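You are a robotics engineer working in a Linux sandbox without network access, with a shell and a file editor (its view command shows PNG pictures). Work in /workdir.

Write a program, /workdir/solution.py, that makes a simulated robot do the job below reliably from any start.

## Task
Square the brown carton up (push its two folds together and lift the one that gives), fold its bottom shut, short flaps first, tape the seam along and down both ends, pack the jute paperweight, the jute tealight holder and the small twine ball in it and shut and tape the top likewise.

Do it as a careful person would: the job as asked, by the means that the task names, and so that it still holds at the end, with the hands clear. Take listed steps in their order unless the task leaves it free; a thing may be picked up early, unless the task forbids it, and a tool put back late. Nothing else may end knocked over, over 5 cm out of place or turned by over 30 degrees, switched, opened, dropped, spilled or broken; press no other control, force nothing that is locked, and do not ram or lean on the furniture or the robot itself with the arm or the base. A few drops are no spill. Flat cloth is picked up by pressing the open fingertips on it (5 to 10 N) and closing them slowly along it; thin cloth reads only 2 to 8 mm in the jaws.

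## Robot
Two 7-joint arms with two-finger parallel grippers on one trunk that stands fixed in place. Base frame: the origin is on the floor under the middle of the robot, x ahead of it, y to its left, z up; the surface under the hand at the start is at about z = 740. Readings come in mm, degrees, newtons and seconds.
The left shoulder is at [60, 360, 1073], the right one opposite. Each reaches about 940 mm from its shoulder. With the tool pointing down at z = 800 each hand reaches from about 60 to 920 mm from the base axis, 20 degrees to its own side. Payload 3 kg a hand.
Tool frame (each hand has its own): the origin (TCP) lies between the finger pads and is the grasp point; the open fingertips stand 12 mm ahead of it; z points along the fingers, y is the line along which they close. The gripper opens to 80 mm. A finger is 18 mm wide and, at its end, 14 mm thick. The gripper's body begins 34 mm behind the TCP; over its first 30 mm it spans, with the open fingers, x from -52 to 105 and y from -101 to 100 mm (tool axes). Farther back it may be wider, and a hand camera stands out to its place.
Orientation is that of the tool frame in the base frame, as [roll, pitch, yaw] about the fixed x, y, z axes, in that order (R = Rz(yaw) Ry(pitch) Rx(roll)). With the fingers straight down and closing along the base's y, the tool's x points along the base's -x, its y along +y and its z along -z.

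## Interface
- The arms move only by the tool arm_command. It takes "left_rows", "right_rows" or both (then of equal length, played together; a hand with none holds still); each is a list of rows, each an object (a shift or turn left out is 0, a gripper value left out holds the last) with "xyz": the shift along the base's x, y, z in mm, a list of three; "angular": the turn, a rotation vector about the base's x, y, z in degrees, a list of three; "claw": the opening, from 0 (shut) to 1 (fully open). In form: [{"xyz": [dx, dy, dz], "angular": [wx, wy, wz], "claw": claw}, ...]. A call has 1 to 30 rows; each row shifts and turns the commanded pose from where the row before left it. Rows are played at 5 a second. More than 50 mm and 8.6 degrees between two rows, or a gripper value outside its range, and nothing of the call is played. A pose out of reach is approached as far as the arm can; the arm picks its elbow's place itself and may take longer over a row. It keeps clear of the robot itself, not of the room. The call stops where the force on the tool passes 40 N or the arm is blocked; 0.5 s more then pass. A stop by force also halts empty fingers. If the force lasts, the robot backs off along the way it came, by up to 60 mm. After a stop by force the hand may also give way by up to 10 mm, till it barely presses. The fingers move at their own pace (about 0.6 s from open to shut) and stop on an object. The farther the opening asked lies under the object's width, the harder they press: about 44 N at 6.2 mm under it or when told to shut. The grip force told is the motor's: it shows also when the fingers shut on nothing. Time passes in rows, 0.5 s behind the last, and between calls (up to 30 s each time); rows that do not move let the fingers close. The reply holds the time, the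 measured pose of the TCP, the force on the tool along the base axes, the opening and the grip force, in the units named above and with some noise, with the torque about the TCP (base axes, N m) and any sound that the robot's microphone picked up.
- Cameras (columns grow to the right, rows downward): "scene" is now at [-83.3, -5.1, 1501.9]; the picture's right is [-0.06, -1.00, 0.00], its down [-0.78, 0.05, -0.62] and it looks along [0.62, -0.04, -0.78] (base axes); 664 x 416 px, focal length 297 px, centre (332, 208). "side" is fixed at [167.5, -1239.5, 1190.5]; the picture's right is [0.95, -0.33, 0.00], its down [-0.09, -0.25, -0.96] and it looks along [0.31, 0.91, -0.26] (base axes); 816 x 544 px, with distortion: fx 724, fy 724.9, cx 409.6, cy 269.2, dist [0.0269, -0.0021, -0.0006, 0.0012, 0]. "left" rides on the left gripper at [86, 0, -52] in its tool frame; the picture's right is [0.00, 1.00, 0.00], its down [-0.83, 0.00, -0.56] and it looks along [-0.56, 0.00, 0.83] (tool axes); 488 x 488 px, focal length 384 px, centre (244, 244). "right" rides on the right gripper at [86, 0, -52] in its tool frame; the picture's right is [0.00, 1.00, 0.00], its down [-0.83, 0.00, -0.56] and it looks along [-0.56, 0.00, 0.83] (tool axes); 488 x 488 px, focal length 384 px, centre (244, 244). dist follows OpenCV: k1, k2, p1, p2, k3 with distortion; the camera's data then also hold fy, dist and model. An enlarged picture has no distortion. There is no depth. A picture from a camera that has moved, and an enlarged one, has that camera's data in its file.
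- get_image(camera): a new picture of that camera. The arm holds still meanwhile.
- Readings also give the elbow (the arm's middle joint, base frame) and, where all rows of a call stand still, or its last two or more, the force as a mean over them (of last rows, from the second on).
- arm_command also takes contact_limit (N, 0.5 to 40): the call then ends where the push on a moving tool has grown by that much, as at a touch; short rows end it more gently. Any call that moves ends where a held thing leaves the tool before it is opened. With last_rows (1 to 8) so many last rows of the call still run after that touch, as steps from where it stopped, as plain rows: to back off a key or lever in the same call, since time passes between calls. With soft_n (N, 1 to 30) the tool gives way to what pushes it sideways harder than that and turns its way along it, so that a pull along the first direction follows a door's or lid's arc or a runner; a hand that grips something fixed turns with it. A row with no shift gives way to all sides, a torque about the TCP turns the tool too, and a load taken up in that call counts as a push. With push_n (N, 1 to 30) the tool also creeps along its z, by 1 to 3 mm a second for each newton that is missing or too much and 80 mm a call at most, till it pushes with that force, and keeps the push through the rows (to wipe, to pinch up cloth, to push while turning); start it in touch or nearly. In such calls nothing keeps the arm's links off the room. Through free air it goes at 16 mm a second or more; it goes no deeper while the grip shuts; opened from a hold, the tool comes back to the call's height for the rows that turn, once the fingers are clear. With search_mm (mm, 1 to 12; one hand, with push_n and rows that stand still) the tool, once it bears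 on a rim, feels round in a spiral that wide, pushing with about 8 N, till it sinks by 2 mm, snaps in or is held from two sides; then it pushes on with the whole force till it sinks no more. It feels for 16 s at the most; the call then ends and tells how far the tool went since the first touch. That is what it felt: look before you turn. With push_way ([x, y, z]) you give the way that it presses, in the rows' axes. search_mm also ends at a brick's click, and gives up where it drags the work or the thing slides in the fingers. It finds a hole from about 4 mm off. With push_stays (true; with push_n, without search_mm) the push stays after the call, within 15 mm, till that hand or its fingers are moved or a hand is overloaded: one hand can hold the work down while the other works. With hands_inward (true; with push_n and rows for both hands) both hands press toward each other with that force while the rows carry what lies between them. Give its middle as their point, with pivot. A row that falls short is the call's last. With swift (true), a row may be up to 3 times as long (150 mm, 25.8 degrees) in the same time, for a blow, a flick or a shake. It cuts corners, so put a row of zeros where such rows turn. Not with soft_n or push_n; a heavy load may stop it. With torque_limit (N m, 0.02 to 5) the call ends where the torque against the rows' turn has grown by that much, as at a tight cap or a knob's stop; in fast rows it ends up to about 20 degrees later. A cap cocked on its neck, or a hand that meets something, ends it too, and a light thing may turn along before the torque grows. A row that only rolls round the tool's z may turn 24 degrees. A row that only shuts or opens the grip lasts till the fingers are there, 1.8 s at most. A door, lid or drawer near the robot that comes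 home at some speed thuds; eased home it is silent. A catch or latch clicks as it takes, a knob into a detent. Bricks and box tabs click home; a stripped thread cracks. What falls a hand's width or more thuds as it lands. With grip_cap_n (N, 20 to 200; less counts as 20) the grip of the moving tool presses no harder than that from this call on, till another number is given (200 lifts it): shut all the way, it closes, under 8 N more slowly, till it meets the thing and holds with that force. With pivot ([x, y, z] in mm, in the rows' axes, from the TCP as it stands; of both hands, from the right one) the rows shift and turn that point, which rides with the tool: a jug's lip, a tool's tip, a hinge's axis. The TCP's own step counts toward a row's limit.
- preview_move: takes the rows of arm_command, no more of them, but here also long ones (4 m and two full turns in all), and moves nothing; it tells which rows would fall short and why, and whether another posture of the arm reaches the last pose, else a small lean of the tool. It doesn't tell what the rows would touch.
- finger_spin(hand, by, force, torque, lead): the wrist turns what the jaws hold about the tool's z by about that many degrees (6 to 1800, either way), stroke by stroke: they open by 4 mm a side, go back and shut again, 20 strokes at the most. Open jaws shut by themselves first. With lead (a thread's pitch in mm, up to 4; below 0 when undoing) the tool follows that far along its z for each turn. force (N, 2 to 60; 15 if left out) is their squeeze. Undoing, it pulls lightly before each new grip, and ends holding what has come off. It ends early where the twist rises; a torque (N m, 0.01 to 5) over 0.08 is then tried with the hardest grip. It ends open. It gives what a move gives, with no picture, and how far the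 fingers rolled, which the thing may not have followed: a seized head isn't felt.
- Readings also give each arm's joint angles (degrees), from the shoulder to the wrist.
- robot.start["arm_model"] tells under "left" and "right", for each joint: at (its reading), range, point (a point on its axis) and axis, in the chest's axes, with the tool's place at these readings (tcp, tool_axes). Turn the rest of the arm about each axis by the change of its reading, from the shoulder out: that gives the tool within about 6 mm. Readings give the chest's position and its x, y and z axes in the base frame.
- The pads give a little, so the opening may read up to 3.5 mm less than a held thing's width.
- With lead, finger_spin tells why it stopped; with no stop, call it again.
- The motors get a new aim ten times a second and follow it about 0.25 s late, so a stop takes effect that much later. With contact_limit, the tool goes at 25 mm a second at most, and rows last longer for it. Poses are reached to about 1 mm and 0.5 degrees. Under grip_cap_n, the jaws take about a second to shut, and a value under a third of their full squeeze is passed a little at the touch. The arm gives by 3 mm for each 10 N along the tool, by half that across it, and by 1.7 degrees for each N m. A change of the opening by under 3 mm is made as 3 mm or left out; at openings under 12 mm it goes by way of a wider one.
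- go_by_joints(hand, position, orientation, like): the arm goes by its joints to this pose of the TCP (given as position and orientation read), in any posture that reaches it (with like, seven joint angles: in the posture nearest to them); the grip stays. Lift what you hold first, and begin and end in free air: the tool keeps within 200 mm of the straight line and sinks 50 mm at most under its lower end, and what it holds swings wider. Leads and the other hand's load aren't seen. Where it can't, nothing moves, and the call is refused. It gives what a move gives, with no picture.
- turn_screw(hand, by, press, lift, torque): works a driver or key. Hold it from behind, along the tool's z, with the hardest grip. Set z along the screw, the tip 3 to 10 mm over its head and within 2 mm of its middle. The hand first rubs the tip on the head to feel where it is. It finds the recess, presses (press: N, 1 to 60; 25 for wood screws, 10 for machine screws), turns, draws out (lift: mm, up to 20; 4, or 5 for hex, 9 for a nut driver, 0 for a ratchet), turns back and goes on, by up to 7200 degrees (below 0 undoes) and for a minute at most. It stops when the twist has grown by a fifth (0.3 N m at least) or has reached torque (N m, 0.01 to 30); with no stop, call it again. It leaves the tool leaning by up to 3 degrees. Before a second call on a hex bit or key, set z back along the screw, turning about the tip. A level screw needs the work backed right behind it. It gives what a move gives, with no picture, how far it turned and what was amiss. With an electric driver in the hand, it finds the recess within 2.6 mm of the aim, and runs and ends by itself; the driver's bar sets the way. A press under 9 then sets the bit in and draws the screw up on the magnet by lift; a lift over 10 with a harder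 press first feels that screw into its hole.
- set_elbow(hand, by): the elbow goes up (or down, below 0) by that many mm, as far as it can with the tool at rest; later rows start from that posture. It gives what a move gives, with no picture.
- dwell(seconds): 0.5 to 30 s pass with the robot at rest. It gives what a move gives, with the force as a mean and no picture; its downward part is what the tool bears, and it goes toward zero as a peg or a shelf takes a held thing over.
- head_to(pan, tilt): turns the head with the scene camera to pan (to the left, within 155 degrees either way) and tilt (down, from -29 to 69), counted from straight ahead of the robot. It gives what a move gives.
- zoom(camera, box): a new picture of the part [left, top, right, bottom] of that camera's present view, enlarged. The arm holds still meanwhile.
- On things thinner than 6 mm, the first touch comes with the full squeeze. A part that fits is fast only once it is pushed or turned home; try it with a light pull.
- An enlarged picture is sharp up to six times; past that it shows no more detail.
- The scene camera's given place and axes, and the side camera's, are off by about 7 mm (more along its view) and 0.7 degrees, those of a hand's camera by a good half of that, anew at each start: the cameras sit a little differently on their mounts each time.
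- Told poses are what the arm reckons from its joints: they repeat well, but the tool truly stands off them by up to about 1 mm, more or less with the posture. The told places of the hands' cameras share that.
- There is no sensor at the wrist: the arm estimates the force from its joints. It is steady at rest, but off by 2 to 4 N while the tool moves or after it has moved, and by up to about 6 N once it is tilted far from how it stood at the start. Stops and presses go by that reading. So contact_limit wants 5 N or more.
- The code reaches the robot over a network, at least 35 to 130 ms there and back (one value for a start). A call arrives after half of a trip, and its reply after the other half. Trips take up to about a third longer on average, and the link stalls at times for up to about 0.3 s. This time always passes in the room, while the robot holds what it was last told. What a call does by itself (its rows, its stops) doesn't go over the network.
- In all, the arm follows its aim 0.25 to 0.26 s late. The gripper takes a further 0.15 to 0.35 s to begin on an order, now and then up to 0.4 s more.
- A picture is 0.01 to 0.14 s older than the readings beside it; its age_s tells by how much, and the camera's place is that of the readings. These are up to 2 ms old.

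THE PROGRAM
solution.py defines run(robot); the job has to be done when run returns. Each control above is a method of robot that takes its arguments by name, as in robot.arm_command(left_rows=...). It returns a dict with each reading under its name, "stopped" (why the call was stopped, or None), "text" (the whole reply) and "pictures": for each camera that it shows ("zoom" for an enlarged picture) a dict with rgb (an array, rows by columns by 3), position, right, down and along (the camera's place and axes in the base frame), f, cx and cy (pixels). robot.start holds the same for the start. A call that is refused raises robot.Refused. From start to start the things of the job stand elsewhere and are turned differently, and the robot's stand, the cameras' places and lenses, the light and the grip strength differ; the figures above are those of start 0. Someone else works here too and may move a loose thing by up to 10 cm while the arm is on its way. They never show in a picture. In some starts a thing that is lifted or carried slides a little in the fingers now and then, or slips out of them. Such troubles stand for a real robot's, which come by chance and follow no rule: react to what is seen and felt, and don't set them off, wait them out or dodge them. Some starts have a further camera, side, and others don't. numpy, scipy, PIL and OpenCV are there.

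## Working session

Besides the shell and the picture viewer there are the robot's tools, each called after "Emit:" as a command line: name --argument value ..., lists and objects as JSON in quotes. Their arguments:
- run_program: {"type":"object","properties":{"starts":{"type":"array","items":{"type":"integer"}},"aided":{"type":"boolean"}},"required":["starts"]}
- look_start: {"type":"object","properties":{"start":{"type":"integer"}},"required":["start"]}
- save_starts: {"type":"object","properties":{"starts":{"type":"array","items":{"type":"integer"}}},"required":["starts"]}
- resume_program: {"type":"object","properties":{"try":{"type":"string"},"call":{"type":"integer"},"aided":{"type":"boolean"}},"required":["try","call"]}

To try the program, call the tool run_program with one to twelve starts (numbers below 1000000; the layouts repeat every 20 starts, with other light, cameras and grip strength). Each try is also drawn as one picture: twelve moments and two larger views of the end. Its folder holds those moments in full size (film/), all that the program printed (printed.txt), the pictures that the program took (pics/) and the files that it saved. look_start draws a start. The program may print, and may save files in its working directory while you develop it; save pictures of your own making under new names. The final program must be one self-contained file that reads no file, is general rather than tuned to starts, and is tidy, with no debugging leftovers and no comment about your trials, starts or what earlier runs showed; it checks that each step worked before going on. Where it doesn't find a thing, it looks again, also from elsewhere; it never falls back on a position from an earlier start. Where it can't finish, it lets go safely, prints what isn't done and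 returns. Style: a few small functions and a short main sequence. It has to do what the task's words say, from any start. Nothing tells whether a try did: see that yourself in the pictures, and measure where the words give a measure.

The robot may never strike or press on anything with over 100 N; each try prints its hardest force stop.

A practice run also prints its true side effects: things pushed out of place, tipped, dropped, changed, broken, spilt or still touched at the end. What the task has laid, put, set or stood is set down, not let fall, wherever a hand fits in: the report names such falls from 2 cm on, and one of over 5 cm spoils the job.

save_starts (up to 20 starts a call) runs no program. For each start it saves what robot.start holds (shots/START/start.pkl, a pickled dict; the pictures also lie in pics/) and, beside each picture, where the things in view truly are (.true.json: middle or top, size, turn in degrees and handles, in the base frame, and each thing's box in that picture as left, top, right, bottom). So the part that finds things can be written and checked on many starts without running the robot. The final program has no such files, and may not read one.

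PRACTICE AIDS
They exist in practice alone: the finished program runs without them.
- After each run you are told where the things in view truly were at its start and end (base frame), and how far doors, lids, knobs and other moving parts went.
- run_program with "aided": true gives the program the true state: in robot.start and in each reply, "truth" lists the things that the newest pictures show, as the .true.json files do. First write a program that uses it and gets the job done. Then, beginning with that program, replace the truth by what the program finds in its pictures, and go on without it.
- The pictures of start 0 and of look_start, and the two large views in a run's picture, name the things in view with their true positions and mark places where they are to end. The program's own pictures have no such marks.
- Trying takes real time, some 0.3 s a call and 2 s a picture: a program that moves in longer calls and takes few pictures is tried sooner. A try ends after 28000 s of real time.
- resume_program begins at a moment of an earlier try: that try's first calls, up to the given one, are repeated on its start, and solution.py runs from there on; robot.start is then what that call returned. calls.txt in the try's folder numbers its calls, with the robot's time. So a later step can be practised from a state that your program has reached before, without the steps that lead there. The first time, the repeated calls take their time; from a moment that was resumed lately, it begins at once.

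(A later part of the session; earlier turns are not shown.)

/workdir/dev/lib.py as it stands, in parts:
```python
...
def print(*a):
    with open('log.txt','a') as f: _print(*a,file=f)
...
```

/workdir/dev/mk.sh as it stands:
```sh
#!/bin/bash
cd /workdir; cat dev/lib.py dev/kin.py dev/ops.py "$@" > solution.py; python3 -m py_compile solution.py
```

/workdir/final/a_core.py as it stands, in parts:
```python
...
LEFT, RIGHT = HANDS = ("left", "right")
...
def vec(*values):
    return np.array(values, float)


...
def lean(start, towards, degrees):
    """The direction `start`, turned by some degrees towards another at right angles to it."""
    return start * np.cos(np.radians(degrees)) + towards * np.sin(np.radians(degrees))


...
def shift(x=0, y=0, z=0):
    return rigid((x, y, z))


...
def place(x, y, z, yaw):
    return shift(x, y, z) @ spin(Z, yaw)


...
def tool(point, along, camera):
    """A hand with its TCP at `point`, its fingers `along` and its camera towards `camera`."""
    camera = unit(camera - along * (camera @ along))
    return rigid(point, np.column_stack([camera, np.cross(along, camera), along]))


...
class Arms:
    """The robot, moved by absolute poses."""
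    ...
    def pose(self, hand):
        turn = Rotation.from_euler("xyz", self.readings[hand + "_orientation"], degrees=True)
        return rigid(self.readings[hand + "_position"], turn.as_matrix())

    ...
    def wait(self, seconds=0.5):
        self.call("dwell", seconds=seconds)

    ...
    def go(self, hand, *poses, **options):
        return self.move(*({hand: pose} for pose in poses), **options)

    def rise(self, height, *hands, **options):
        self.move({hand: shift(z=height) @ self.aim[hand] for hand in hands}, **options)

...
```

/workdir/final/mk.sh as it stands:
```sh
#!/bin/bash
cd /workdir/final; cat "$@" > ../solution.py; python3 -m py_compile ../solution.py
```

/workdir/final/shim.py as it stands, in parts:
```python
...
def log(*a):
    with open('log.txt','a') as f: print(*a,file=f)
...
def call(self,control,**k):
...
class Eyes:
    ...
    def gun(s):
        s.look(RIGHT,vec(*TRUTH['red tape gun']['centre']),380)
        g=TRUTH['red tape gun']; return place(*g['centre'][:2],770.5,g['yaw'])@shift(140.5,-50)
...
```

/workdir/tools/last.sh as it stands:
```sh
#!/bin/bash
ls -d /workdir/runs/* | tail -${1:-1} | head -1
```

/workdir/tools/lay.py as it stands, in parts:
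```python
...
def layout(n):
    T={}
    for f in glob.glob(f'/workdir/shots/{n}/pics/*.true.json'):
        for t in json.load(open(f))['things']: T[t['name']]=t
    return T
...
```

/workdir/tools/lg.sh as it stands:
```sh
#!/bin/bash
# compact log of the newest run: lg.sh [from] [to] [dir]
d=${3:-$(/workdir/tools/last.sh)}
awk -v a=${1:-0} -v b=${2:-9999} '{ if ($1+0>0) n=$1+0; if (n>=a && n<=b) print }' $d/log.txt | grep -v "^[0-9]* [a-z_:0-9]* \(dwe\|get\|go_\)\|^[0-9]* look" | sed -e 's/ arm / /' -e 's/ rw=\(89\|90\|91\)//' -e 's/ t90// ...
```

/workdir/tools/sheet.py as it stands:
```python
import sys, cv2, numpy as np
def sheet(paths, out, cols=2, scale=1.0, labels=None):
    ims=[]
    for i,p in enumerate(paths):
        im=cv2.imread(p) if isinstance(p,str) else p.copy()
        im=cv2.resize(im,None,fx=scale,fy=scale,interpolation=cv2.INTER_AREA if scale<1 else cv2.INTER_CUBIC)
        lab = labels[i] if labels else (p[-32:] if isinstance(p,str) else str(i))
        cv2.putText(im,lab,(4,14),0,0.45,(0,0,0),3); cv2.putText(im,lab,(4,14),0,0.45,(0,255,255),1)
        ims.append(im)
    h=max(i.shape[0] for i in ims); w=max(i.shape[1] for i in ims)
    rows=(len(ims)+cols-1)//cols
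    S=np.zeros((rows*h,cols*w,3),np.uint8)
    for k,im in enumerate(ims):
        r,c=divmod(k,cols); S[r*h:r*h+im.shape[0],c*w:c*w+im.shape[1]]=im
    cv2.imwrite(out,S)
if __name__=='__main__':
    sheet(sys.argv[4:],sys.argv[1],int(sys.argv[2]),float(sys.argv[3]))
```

View /workdir/view/a.png

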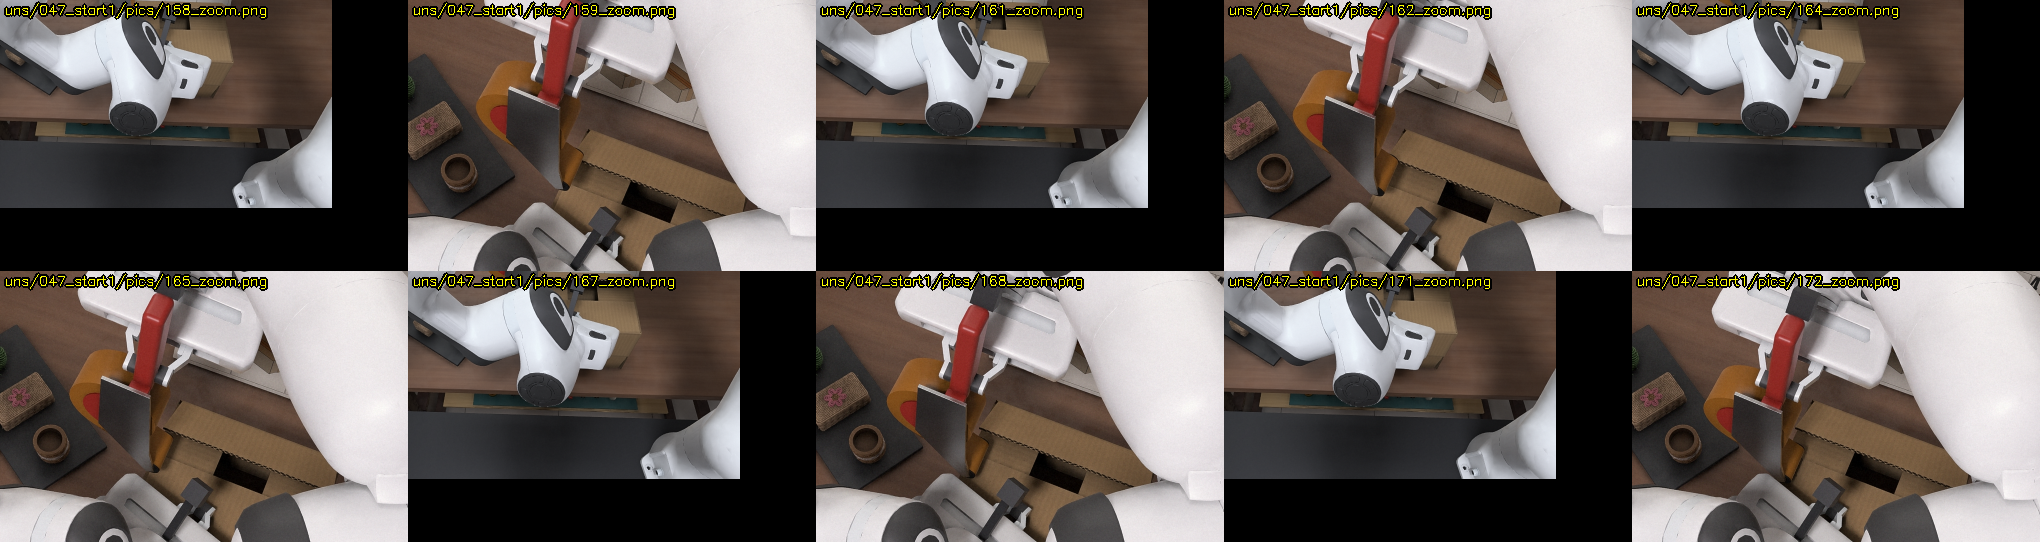

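```bash
cd /workdir && python3 -c "
from PIL import Image
a=Image.open('runs/047_start1/pics/162_zoom.png');b=Image.open('runs/047_start1/pics/172_zoom.png');print(a.size)
c=Image.new('RGB',(1200,500));c.paste(a.crop((200,190,560,490)).resize((600,500)),(0,0));c.paste(b.crop((200,190,560,490)).resize((600,500)),(600,0));c.save('view/a.png')"; python3 - <<'EOF'
import json
for n in (0,1):
    for t in json.load(open(f'/workdir/shots/{n}/pics/000_scene.true.json')):
        if isinstance(t,dict) and ('flap' in t['name'] or 'wall' in t['name'] or 'gun' in t['name']): print(n,t['name'],t.get('size'),t.get('centre'))
EOF
```

```text
(816, 542)
```

View /workdir/view/a.png

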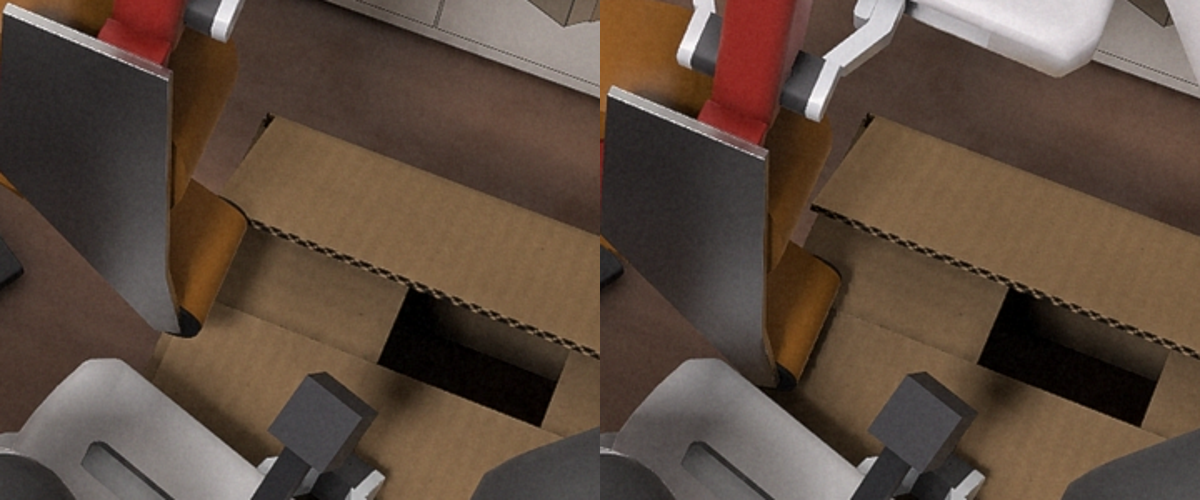

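```bash
cd /workdir && cat runs/047_start1/pics/162_zoom.json | head -c 700; echo; python3 - <<'EOF'
import json,numpy as np,cv2
c=json.load(open('/workdir/runs/047_start1/pics/162_zoom.json'))
P=np.array(c['position']);R=np.array([c['right'],c['down'],c['along']])
def pr(p):
    q=R@(np.array(p,float)-P); return np.array([c['cx']+c['f']*q[0]/q[2],c['cy']+c['f']*q[1]/q[2]])
im=cv2.imread('/workdir/runs/047_start1/pics/162_zoom.png'); im=cv2.resize(im,None,fx=3,fy=3,interpolation=cv2.INTER_CUBIC)
def ln(a,b,col): cv2.line(im,tuple((pr(a)*3+1).astype(int)),tuple((pr(b)*3+1).astype(int)),col,1)
ln((357.5,-21,987),(409.5,-21,987),(0,255,0))
ln((393,-12,979),(393,-252,979),(255,255,0)); ln((393,-12,979),(463,-12,927),(255,255,0)); ln((463,-252,927),(463,-12,927),(255,255,0))
cv2.imwrite('/workdir/view/a.png',im[570:1470,600:1680])
EOF
```

```text
{"position": [95.7, -163.4, 1759.4], "right": [0.3744, -0.9273, 0.0], "down": [-0.8493, -0.3429, -0.4015], "along": [0.3723, 0.1503, -0.9159], "f": 1276.3, "cx": 365.6, "cy": 310.7, "age_s": 0.018}
```

View /workdir/view/a.png

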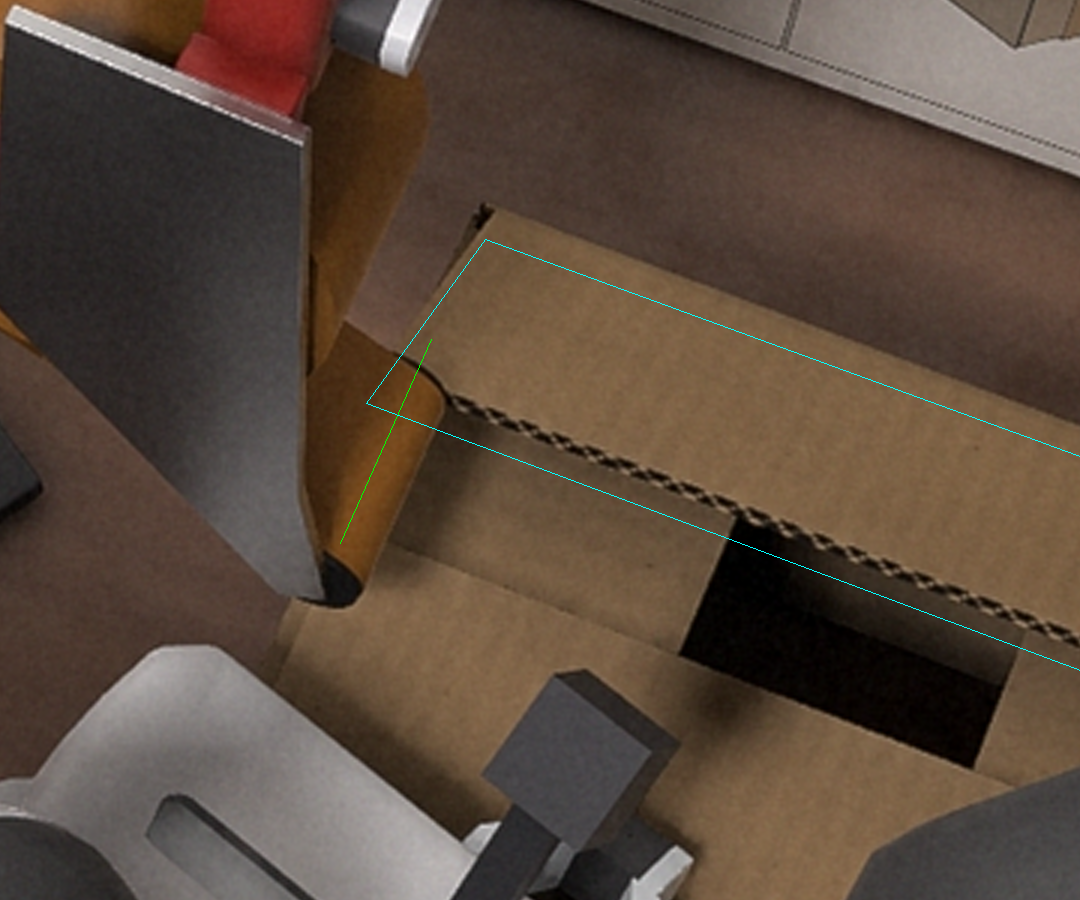

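```bash
cd /workdir && cat > final/z_exp.py <<'EOF'


def run(robot):
    arms=Arms(robot)
    def rel():
        g=NEW.get('red tape gun'); P=np.linalg.inv(arms.pose(RIGHT))
        log('    gun in tool',g and (P@vec(*g['centre'],1))[:3],g and g['yaw'],g and g['tilt'],arms.readings['right_gripper_force'],arms.readings['right_wrist_torque'])
    try:
        for gam,cap in ((14,200),(14,20),(19,200),(19,20)):
            g=NEW['red tape gun']; G=place(*g['centre'][:2],770.5,g['yaw'])@shift(140.5,-50)
            grip=G@tool(vec(-182, 33, 2.5), lean(-Z, X, gam), -X)
            arms.go(RIGHT,shift(z=60)@grip,jaws=44); arms.go(RIGHT,grip,step=10); arms.wait(); rel()
            arms.grip(0,RIGHT,force=cap); arms.wait(); rel()
            arms.rise(100,RIGHT); arms.wait(2); rel(); arms.call('get_image',camera='right')
            arms.go(RIGHT,grip,step=8); arms.grip(44,RIGHT); arms.wait(); rel()
    except Trouble as t:
        log('TROUBLE',t); log(arms.readings['text'])
EOF
final/mk.sh a_core.py c_steps.py shim.py z_exp.py
```

```text
(no output)
```

Emit:
resume_program --try "046_start1" --call 113 --aided true

```text
start 1: the program ran to its end; ended at 322 s after 45 calls; force stops 0; side effects: carton front bottom is still touched; picture: runs/048_start1/film.png
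truly, at the start (base frame, mm): jute paperweight middle [431.0, 269.0, 765.0], turned -32.0 degrees; brown carton inside top [375.0, -90.0, 828.0], turned -90.0 degrees; jute tealight holder middle [378.0, 184.0, 769.0], turned -32.0 degrees; small twine ball middle [483.0, 354.0, 770.0], turned -32.0 degrees; carton leaflet middle [715.0, -145.0, 873.0], turned -90.0 degrees; brown carton back top flap middle [514.0, -260.0, 752.0], turned to 0.0 degrees (shut 90.0, open 0.0); brown carton front top flap middle [514.0, -90.0, 742.0], turned to 0.0 degrees (shut 90.0, open 0.0); brown carton left top flap middle [510.0, -55.0, 749.0], turned to 0.0 degrees (shut 90.0, open 0.0); brown carton back wall middle [420.0, -260.0, 752.0], turned to 178.0 degrees (shut 90.0, open 0.0); project board middle [431.0, 269.0, 744.0], turned -32.0 degrees; brown carton left wall middle [420.0, -55.0, 749.0], turned to 2.0 degrees (shut 90.0, open 0.0); red tape gun middle [450.0, -479.0, 769.0], turned 0.0 degrees; brown carton back bottom flap middle [326.0, -260.0, 752.0], turned to 0.0 degrees (shut 90.0, open 0.0); brown carton front bottom flap middle [326.0, -90.0, 742.0], turned to 0.0 degrees (shut 90.0, open 0.0); brown carton left bottom flap middle [330.0, -55.0, 749.0], turned to 0.0 degrees (shut 90.0, open 0.0)
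truly, at the end (base frame, mm): brown carton middle [290.0, -130.0, 876.0], turned -91.0 degrees; jute paperweight middle [431.0, 269.0, 765.0], turned -32.0 degrees; brown carton inside top [376.0, -131.0, 921.0], turned -91.0 degrees; jute tealight holder middle [378.0, 184.0, 769.0], turned -32.0 degrees; small twine ball middle [483.0, 354.0, 770.0], turned -32.0 degrees; brown carton front bottom flap middle [333.0, -130.0, 926.0], turned to 90.3 degrees (shut 90.0, open 0.0); red tape gun middle [450.0, -478.0, 769.0], turned 0.0 degrees; brown carton left bottom flap middle [377.0, -53.0, 923.0], turned to 90.0 degrees (shut 90.0, open 0.0); brown carton back bottom flap middle [429.0, -132.0, 953.0], turned to 52.6 degrees (shut 90.0, open 0.0); brown carton right bottom flap middle [376.0, -210.0, 923.0], turned to 90.0 degrees (shut 90.0, open 0.0); brown carton left wall middle [378.0, -9.0, 876.0], turned to 89.6 degrees (shut 90.0, open 0.0); brown carton back wall middle [463.0, -133.0, 876.0], turned to 90.4 degrees (shut 90.0, open 0.0); brown carton front top flap middle [296.0, -130.0, 782.0], turned to 7.5 degrees (shut 90.0, open 0.0); brown carton left top flap middle [378.0, -8.0, 786.0], turned to -1.4 degrees (shut 90.0, open 0.0); brown carton back top flap middle [464.0, -133.0, 783.0], turned to -0.8 degrees (shut 90.0, open 0.0); carton leaflet middle [715.0, -145.0, 873.0], turned -90.0 degrees
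truly, parts that move: brown carton back top flap turns from 90 (shut) to 0 (open) degrees: 0 at the start, -0.8 to 1.7 on the way, -0.8 at the end; brown carton front top flap turns from 90 (shut) to 0 (open) degrees: 0 at the start, 0 to 18.1 on the way, 7.5 at the end; brown carton left top flap turns from 90 (shut) to 0 (open) degrees: 0 at the start, -7.8 to 0 on the way, -1.4 at the end; brown carton back wall turns from 90 (shut) to 0 (open) degrees: 178 at the start, 54.8 to 178 on the way, 90.4 at the end; brown carton left wall turns from 90 (shut) to 0 (open) degrees: 2 at the start, 2 to 125.2 on the way, 89.6 at the end; brown carton back bottom flap turns from 90 (shut) to 0 (open) degrees: 0 at the start, 0 to 90 on the way, 52.6 at the end; brown carton front bottom flap turns from 90 (shut) to 0 (open) degrees: 0 at the start, -1.5 to 90.3 on the way, 90.3 at the end; brown carton left bottom flap turns from 90 (shut) to 0 (open) degrees: 0 at the start, -1.7 to 125.6 on the way, 90 at the end
```

```bash
cd /workdir && d=$(tools/last.sh); cat $d/log.txt | cut -d'|' -f1 | grep -A1 "dwe" | grep -v "^--" | sed 's/L\[.*R\[/R[/' | cut -c1-150; python3 tools/sheet.py view/a.png 4 0.7 $(ls $d/pics/*right.png | tail -4)
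```

```text
1 dwe R[408 -496 924] F[-1 -1 1] w44.5 
2 arm R[409 -496 833] F[-1 -1 2] w44.5 
4 dwe R[409 -496 774] F[0 0 1] w44.5 
    gun in tool [-38.6  17.2  14.4] 0.0 0 0.1 [-0.06, -0.02, 0.03]
6 dwe R[409 -496 773] F[0 1 2] w22.1 
    gun in tool [-39.4  17.1  13.3] 0.0 0 27.1 [-0.18, 0.21, -0.01]
8 dwe R[409 -496 872] F[0 0 -4] w22.1 
    gun in tool [-39.1  16.8  13.4] 0.0 0 26.3 [-0.01, 0.31, -0.05]
12 dwe R[409 -496 773] F[0 0 1] w43.9 
    gun in tool [-38.9  16.9  13.6] 0.0 0 0.1 [0.07, -0.1, 0.13]
15 dwe R[409 -496 773] F[0 -1 0] w43.9 
    gun in tool [-38.6  16.5  13.8] 0.0 0 0.1 [0.09, -0.05, 0.23]
17 dwe R[409 -496 773] F[0 0 -1] w22.1 
    gun in tool [-39.   16.9  13.9] 0.0 0 16.3 [-0.11, -0.16, 0.17]
19 dwe R[408 -496 873] F[1 0 -4] w22.1 
    gun in tool [-37.4  16.7  18.1] 0.0 6 15.8 [0.04, 0.2, 0.11]
23 dwe R[409 -496 772] F[1 0 2] w43.9 
    gun in tool [-39.3  16.8  13.5] 0.0 0 0.1 [0.07, 0.16, 0.11]
26 dwe R[409 -496 772] F[0 -1 1] w43.9 
    gun in tool [-37.3  16.8  16.5] 0.0 0 0.1 [-0.01, -0.1, 0.26]
28 dwe R[409 -496 773] F[0 -2 1] w22.1 
    gun in tool [-37.8  16.8  16.6] 0.0 0 27.2 [-0.03, 0.14, 0.28]
30 dwe R[408 -496 873] F[0 0 -4] w22.1 
    gun in tool [-37.5  16.7  16.1] 0.0 0 27.6 [0.0, 0.29, 0.14]
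34 dwe R[409 -496 773] F[0 0 1] w43.9 
    gun in tool [-37.8  17.   17.1] 0.0 0 0.0 [0.03, -0.07, 0.02]
37 dwe R[409 -496 773] F[-1 0 1] w43.9 
    gun in tool [-37.3  16.9  16.9] 0.0 0 0.1 [0.02, -0.11, 0.07]
39 dwe R[409 -496 773] F[0 0 4] w22.1 
    gun in tool [-37.6  16.9  17.3] 0.0 0 16.0 [-0.08, -0.08, 0.0]
41 dwe R[409 -496 872] F[-1 -1 -4] w22.1 
    gun in tool [-37.2  17.5  18.3] 0.0 1 16.2 [0.01, 0.11, 0.25]
45 dwe R[409 -496 772] F[0 0 0] w43.9 
    gun in tool [-37.8  17.6  16.8] 0.0 0 0.0 [0.04, -0.02, 0.1]
```

View /workdir/view/a.png

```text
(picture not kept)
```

```bash
cd /workdir
ls runs | tail -3; python3 - <<'EOF'
import pickle
for n in range(0,20,4):
    s=pickle.load(open(f'/workdir/shots/{n}/start.pkl','rb'))
    print(n,[k for k in s if k not in('pictures',)][:40] if n==0 else '', list(s['pictures']))
print(s['text'][:1500])
EOF
head -c 900 shots/1/pics/000_scene.true.json
```

```text
046_start2
047_start1
048_start1
0 ['stopped', 'text', 't', 'left_position', 'left_orientation', 'left_force', 'left_wrist_torque', 'left_gripper_width', 'left_gripper_force', 'left_joint angles', 'left_elbow', 'right_position', 'right_orientation', 'right_force', 'right_wrist_torque', 'right_gripper_width', 'right_gripper_force', 'right_joint angles', 'right_elbow', 'chest position', 'chest axes', 'head pan, tilt', 'arm_model'] ['scene', 'right', 'left', 'side']
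4  ['scene', 'right', 'left', 'side']
8  ['scene', 'right', 'left', 'side']
12  ['scene', 'right', 'left', 'side']
16  ['scene', 'right', 'left', 'side']
t: 0.0
left_position: [633.3, 262.5, 1064.2]
left_orientation: [180.0, 0.0, -180.0]
left_force: [0.0, 0.0, 0.0]
left_wrist_torque: [0.0, 0.0, 0.0]
left_gripper_width: 80.0
left_gripper_force: 0.0
left_joint angles: [5.8, 6.1, 4.0, 111.9, -0.5, 62.0, 10.0]
left_elbow: [174.0, 343.1, 1378.1]
right_position: [483.1, -198.9, 1072.3]
right_orientation: [-180.0, 0.0, 180.0]
right_force: [0.0, 0.0, 0.0]
right_wrist_torque: [0.0, 0.0, 0.0]
right_gripper_width: 80.0
right_gripper_force: 0.1
right_joint angles: [12.3, -16.4, 8.0, 136.2, 2.6, 60.1, 18.7]
right_elbow: [47.1, -351.1, 1399.1]
chest position: [-0.0, -0.0, 1073.1]
chest axes: [[1.0, 0.0004, 0.0], [-0.0004, 1.0, 0.0], [0.0, 0.0, 1.0]]
head pan, tilt: [-8.2, 53.5]
{"time_s": 0.0, "things": [{"name": "jute paperweight", "centre": [431.0, 269.0, 765.0], "size": [100.0, 54.0, 32.0], "yaw": -32.0, "tilt": 0, "foot_top_z": [749.0, 781.0], "box": [244, 184, 275, 213]}, {"name": "brown carton inside", "top": [375.0, -90.0, 828.0], "size": [228.0, 158.0], "yaw": -90.0}, {"name": "jute tealight holder", "centre": [378.0, 184.0, 769.0], "size": [55.0, 55.0, 40.0], "yaw": -32.0, "tilt": 0, "foot_top_z": [749.0, 789.0], "box": [272, 201, 290, 220]}, {"name": "small twine ball", "centre": [483.0, 354.0, 770.0], "size": [54.0, 54.0, 42.0], "yaw": -32.0, "tilt": 0, "foot_top_z": [749.0, 791.0], "box": [231, 177, 247, 192]}, {"name": "carton leaflet", "centre": [715.0, -145.0, 873.0], "size": [420.0, 193.0, 265.0], "yaw": -90.0, "tilt": 0, "foot_top_z": [740.0, 1005.0], "box": [320, 79, 440, 167]}, {"name": "brown carton back top flap", "centre": [514.0, -260.0, 
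```

```bash
cd /workdir && tools/lg.sh 0 60 runs/046_start2 | head -40; echo; tools/lg.sh 0 60 runs/046_start10 | head -40; cat tools/lay.py | head -30
```

```text
1 dwe L[470 379 1014] F[0 0 0] w80.0 R[481 -65 1046] F[0 0 0] w80.0 
2 survey:613 L[470 379 1080] F[1 0 -1] w80.0 R[481 -65 1080] F[0 0 -1] w80.0 
layout 2 work [375.  -75.5 740. ] span 533.0
9 slide_clear:228 L[420 -2 952] F[0 0 0] w30.2 R[357 -255 953] F[0 2 0] w30.0 
10 slide_clear:229 L[420 -1 771] F[1 1 0] w30.2 R[356 -254 773] F[0 0 0] w30.0 
12 slide_clear:231 L[419 -2 768] F[1 1 0] w30.2 R[357 -254 768] F[0 0 0] w30.0 
13 slide_clear:232 L[420 -2 766] F[1 2 0] w30.2 
14 slide_clear:232 L[420 -2 763] F[1 2 0] w30.2 
15 slide_clear:232 L[420 -2 762] F[0 2 4] w30.2 
16 slide_clear:232 L[420 -2 762] F[0 3 5] w30.0 
   pressed 8.7
17 slide_clear:232 R[357 -254 766] F[1 1 0] w30.0 
18 slide_clear:232 R[357 -254 766] F[-1 0 6] w30.2 
19 slide_clear:232 R[357 -254 766] F[-1 0 7] w30.2 
   pressed 5.5
20 slide_clear:233 L[389 53 764] F[0 -2 5] w30.6 R[388 -206 765] F[-2 -4 10] w29.6 
21 slide_clear:234 L[389 54 981] F[0 0 0] w30.2 R[388 -206 982] F[0 0 -2] w30.0 
27 square_up:251 L[390 152 954] F[1 1 0] w64.2 R[388 -304 954] F[1 1 0] w64.0 
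28 square_up:252 L[390 152 774] F[0 0 -1] w64.2 R[387 -304 775] F[-2 0 0] w64.0 
30 square_up:254 L[393 141 760] F[0 7 17] w64.4 R[386 -295 754] F[0 -10 1] w64.0 
31 squeeze:247 L[393 141 760] F[0 11 20] w64.4 R[385 -295 756] F[0 -13 -2] w64.0 
32 squeeze:247 L[393 136 760] F[0 8 18] w64.4 R[385 -294 759] F[-2 -20 -2] w64.0 | rw=4
33 squeeze:247 L[393 134 760] F[3 14 18] w64.2 R[386 -291 762] F[-1 -24 -1] w64.2 | rw=5
34 squeeze:247 L[393 130 760] F[1 18 22] w64.2 R[385 -286 764] F[-1 -32 -2] w64.0 | rw=6
35 squeeze:247 L[393 129 761] F[1 26 25] w64.2 R[385 -285 768] F[0 -36 0] w64.2 | rw=7
36 squeeze:247 L[393 128 761] F[1 0 0] w64.2 R[386 -285 769] F[0 0 -1] w64.0 | STOP stopped in row 5 (right hand): the force on the tool passed its limit at 41 N (the reading
TROUBLE the was stopped (stopped in row 5 (right hand): the force on the tool passed its limit at 41 N (the readings are from after the stop); the commanded pose is now the measured one)

1 dwe L[579 127 1077] F[0 0 0] w80.0 R[548 -385 1050] F[0 0 0] w80.0 | C[678 -224 742] y-71 t0
2 survey:613 L[579 127 1080] F[0 -1 0] w80.0 R[548 -385 1080] F[2 1 0] w80.0 
layout 10 work [ 600. -235.  740.] span 540.0
9 slide_clear:228 L[658 -174 953] F[0 0 -1] w30.0 R[747 -427 953] F[2 0 0] w30.0 
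10 slide_clear:229 L[658 -173 773] F[1 1 0] w30.0 R[747 -427 772] F[1 0 -1] w30.0 
12 slide_clear:231 L[659 -173 774] F[-1 0 -2] w30.0 R[746 -428 768] F[0 1 0] w30.0 
   pressed 0.0
13 slide_clear:232 R[746 -428 765] F[0 -1 1] w30.0 | C[678 -224 743] y-71 t1
14 slide_clear:232 R[746 -428 763] F[0 -1 3] w30.0 | C[678 -224 746] y-71 t2
15 slide_clear:232 R[746 -428 763] F[-2 -1 6] w30.0 
   pressed 8.0
16 slide_clear:233 L[596 -96 769] F[0 -1 -2] w30.0 R[600 -365 764] F[2 0 2] w29.8 | C[697 -197 746] y-103 t2
17 slide_clear:234 L[595 -96 990] F[0 -2 0] w30.0 R[600 -365 984] F[2 0 0] w30.0 
23 square_up:251 L[730 -58 954] F[1 -1 -2] w64.0 R[630 -504 953] F[2 0 0] w64.0 
24 square_up:252 L[730 -57 774] F[0 0 -2] w64.0 R[630 -504 772] F[1 0 -3] w64.0 
26 square_up:254 L[726 -68 753] F[-1 0 0] w64.0 R[633 -492 756] F[0 1 2] w64.0 
27 squeeze:247 L[726 -69 753] F[0 8 0] w64.0 R[634 -486 756] F[-1 -10 0] w64.2 | C[698 -194 746] y-103 t2
28 squeeze:247 L[726 -68 753] F[2 14 1] w64.0 R[634 -485 756] F[-4 -15 2] w64.2 
29 squeeze:247 L[725 -68 753] F[4 18 -1] w64.0 R[634 -485 757] F[-6 -18 3] w64.2 | C[698 -193 746] y-103 t2
30 squeeze:247 L[725 -68 753] F[6 24 -1] w64.0 R[634 -485 758] F[-6 -24 1] w64.2 
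31 squeeze:247 L[725 -68 753] F[9 28 0] w64.0 R[634 -485 758] F[-6 -30 -2] w64.2 | C[697 -193 746] y-103 t2
32 squeeze:247 L[725 -68 753] F[8 29 1] w64.0 R[634 -484 761] F[-8 -29 -1] w64.2 
33 squeeze:247 L[722 -67 753] F[6 9 -1] w64.2 R[634 -482 791] F[-3 -8 -2] w64.2 | C[695 -193 746] y-102 t2
34 square_up:258 L[700 -185 877] F[2 4 -2] w64.0 R[647 -430 918] F[-2 -6 5] w64.0 | C[677 -285 814] y-103 t37
35 square_up:258 L[699 -190 884] F[0 3 -1] w64.0 R[652 -412 921] F[-1 -4 7] w64.0 | C[676 -288 818] y-103 t40
37 square_up:260 L[709 -146 755] F[9 12 1] w64.0 R[643 -468 911] F[2 -16 30] w64.0 | C[681 -274 752] y-102 t5
TROUBLE the right hand fell short
import json,glob,numpy as np
def layout(n):
    T={}
    for f in glob.glob(f'/workdir/shots/{n}/pics/*.true.json'):
        for t in json.load(open(f))['things']: T[t['name']]=t
    return T
if __name__=='__main__':
    for n in range(20):
        T=layout(n); f=lambda k:(T[k]['centre'][:2],T[k]['yaw']) if k in T else None
        bw=T.get('brown carton back wall'); 
        print(n,'carton',f('brown carton'),'bw',bw and bw['centre'][:2],'gun',f('red tape gun'),'board',f('project board'),'leaf',f('carton leaflet'))
```

```bash
cd /workdir && cat > tools/lay2.py <<'EOF'
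exec(open('/workdir/tools/lay.py').read().split("if __name__")[0])
EDGES=[275,280,275,270,370,505,272,270,510,425,465,275,272,360,310,272,268,365,270,310]
FOOT=[690,620,590,680,770,880,680,665,930,790,840,660,615,770,720,630,680,800,680,730]
def R2(a): a=np.radians(a); return np.array([[np.cos(a),-np.sin(a)],[np.sin(a),np.cos(a)]])
def rect(c,yaw,a,b,n=12):
    t=np.linspace(-1,1,n); p=np.vstack([np.c_[t*a,t*0+b],np.c_[t*a,t*0-b],np.c_[t*0+a,t*b],np.c_[t*0-a,t*b]]); return p@R2(yaw).T+c
def scene(n):
    T=layout(n); t=T['brown carton back wall']; V=-np.array(t['axis'][:2]); V/=np.linalg.norm(V); yaw=np.degrees(np.arctan2(-V[0],V[1]))
    O=np.array(t['centre'][:2])+R2(yaw)@[-170,0]
    b=T['project board']; g=T['red tape gun']; go=np.array(g['centre'][:2])+R2(g['yaw'])@[140.5,-50]
    a=np.linspace(0,6.283,24); gun=np.vstack([np.c_[-105.3+53*np.cos(a),60+53*np.sin(a)],np.c_[np.linspace(-298,-168,8),np.full(8,44)],[[12,0],[-11,26]]])@R2(g['yaw']).T+go
    return dict(O=O,yaw=yaw,board=rect(np.array(b['centre'][:2]),b['yaw'],b['size'][0]/2,b['size'][1]/2,31),gun=gun,b=b,g=g,T=T,go=go)
if __name__=='__main__':
    for n in range(20):
        s=scene(n); O=s['O']; e=EDGES[n]; o=[]
        for x in (e+60,e+100,e+140):
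            B=s['board'][abs(s['board'][:,0]-x)<55]; G=s['gun'][abs(s['gun'][:,0]-x)<55]
            l=B[:,1].min() if len(B) else 999; r=G[:,1].max() if len(G) else -999
            o.append('%4d..%4d (%4d)'%(r,l,l-r))
        lf=s['T']['carton leaflet']['centre']
        print('%2d e%d f%d O%s %4d gun%s %3d brd%s %4d'%(n,e,lf[0]-96,O.astype(int),s['yaw'],s['go'].astype(int),s['g']['yaw'],s['b']['centre'][:2],s['b']['yaw']),*o,'all',int(s['board'][:,1].min()-s['gun'][:,1].max()))
EOF
python3 tools/lay2.py | sed 's/\.0//g'
```

```text
Traceback (most recent call last):
  File "/workdir/tools/lay2.py", line 15, in <module>
    s=scene(n); O=s['O']; e=EDGES[n]; o=[]
  File "/workdir/tools/lay2.py", line 10, in scene
    b=T['project board']; g=T['red tape gun']; go=np.array(g['centre'][:2])+R2(g['yaw'])@[140.5,-50]
                            ~^^^^^^^^^^^^^^^^
KeyError: 'red tape gun'
```

```bash
cd /workdir && python3 - <<'EOF'
exec(open('/workdir/tools/lay.py').read().split("if __name__")[0])
for n in range(20):
    T=layout(n); print(n,[k for k in T if 'gun' in k or 'board' in k or 'carton' not in k and k not in ('jute paperweight','jute tealight holder','small twine ball')], [T[k]['size'] for k in T if 'gun' in k or 'board' in k])
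EOF
```

```text
0 ['project board'] [[150.0, 300.0, 9.0]]
1 ['project board', 'red tape gun'] [[150.0, 300.0, 9.0], [307.0, 125.0, 58.0]]
2 ['project board'] [[150.0, 300.0, 9.0]]
3 ['project board'] [[150.0, 300.0, 9.0]]
4 ['project board', 'red tape gun'] [[150.0, 300.0, 9.0], [307.0, 125.0, 58.0]]
5 ['project board'] [[150.0, 300.0, 9.0]]
6 ['project board'] [[150.0, 300.0, 9.0]]
7 ['project board', 'red tape gun'] [[150.0, 300.0, 9.0], [307.0, 125.0, 58.0]]
8 ['project board'] [[150.0, 300.0, 9.0]]
9 ['project board'] [[150.0, 300.0, 9.0]]
10 ['project board', 'red tape gun'] [[150.0, 300.0, 9.0], [307.0, 125.0, 58.0]]
11 ['project board'] [[150.0, 300.0, 9.0]]
12 ['project board'] [[150.0, 300.0, 9.0]]
13 ['project board'] [[150.0, 300.0, 9.0]]
14 ['project board', 'red tape gun'] [[150.0, 300.0, 9.0], [307.0, 125.0, 58.0]]
15 ['project board', 'red tape gun'] [[150.0, 300.0, 9.0], [307.0, 125.0, 58.0]]
16 ['project board'] [[150.0, 300.0, 9.0]]
17 ['project board'] [[150.0, 300.0, 9.0]]
18 ['project board'] [[150.0, 300.0, 9.0]]
19 ['project board'] [[150.0, 300.0, 9.0]]
```

```bash
cd /workdir && ls runs/046_start1/pics runs/044_start0/pics runs/040_start0/pics | grep png | tr '\n' ' '; python3 tools/sheet.py view/a.png 4 0.9 $(ls runs/046_start1/pics/*.png | grep -v "000_\|scene" | head -8)
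```

```text
000_left.png 000_right.png 000_scene.png 000_side.png 006_scene.png 009_right.png 257_scene.png 260_left.png 263_left.png 283_left.png 317_right.png 325_left.png 000_left.png 000_right.png 000_scene.png 000_side.png 006_scene.png 009_right.png 030_right.png 061_right.png 078_right.png 091_left.png 129_left.png 139_right.png 
```

View /workdir/view/a.png

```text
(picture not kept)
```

```bash
cd /workdir && python3 tools/sheet.py view/b.png 5 0.55 $(for n in $(seq 0 19); do echo shots/$n/pics/000_scene.png; done)
```

```text
(no output)
```

View /workdir/view/b.png

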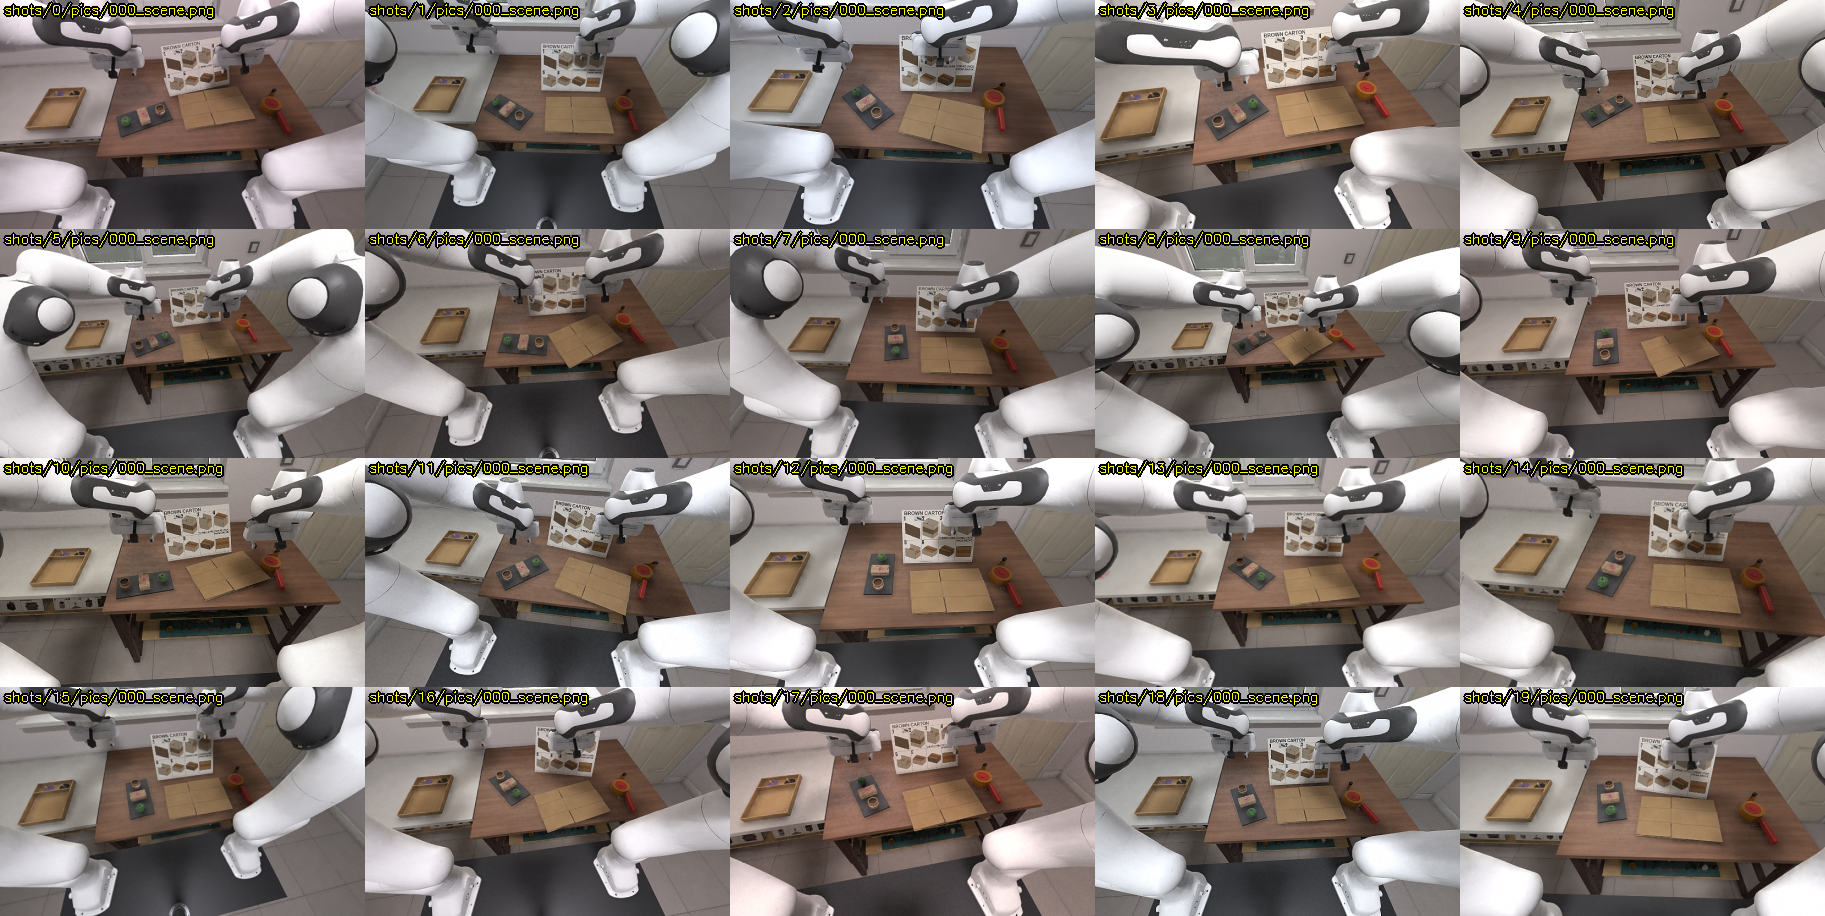

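```bash
cd /workdir && python3 - <<'EOF'
import cv2,numpy as np
fs=['runs/040_start0/pics/260_left.png','runs/040_start0/pics/263_left.png','runs/040_start0/pics/325_left.png','runs/046_start1/pics/078_right.png']
import glob,os
fs=[f if os.path.exists(f) else f.replace('040','044') for f in fs]
rows=[[],[]]
for f in fs:
    im=cv2.imread(f); L=np.log(cv2.GaussianBlur(im.astype(np.float32),(0,0),0.8)+6)
    c=L@np.array([-1,1.5,-.5]); c-=np.percentile(c,35)
    rows[0].append(im); rows[1].append(cv2.cvtColor(np.clip(80+c*350,0,255).astype(np.uint8),cv2.COLOR_GRAY2BGR))
cv2.imwrite('view/a.png',cv2.resize(np.vstack([np.hstack(r) for r in rows]),None,fx=.9,fy=.9))
EOF
```

```text
(no output)
```

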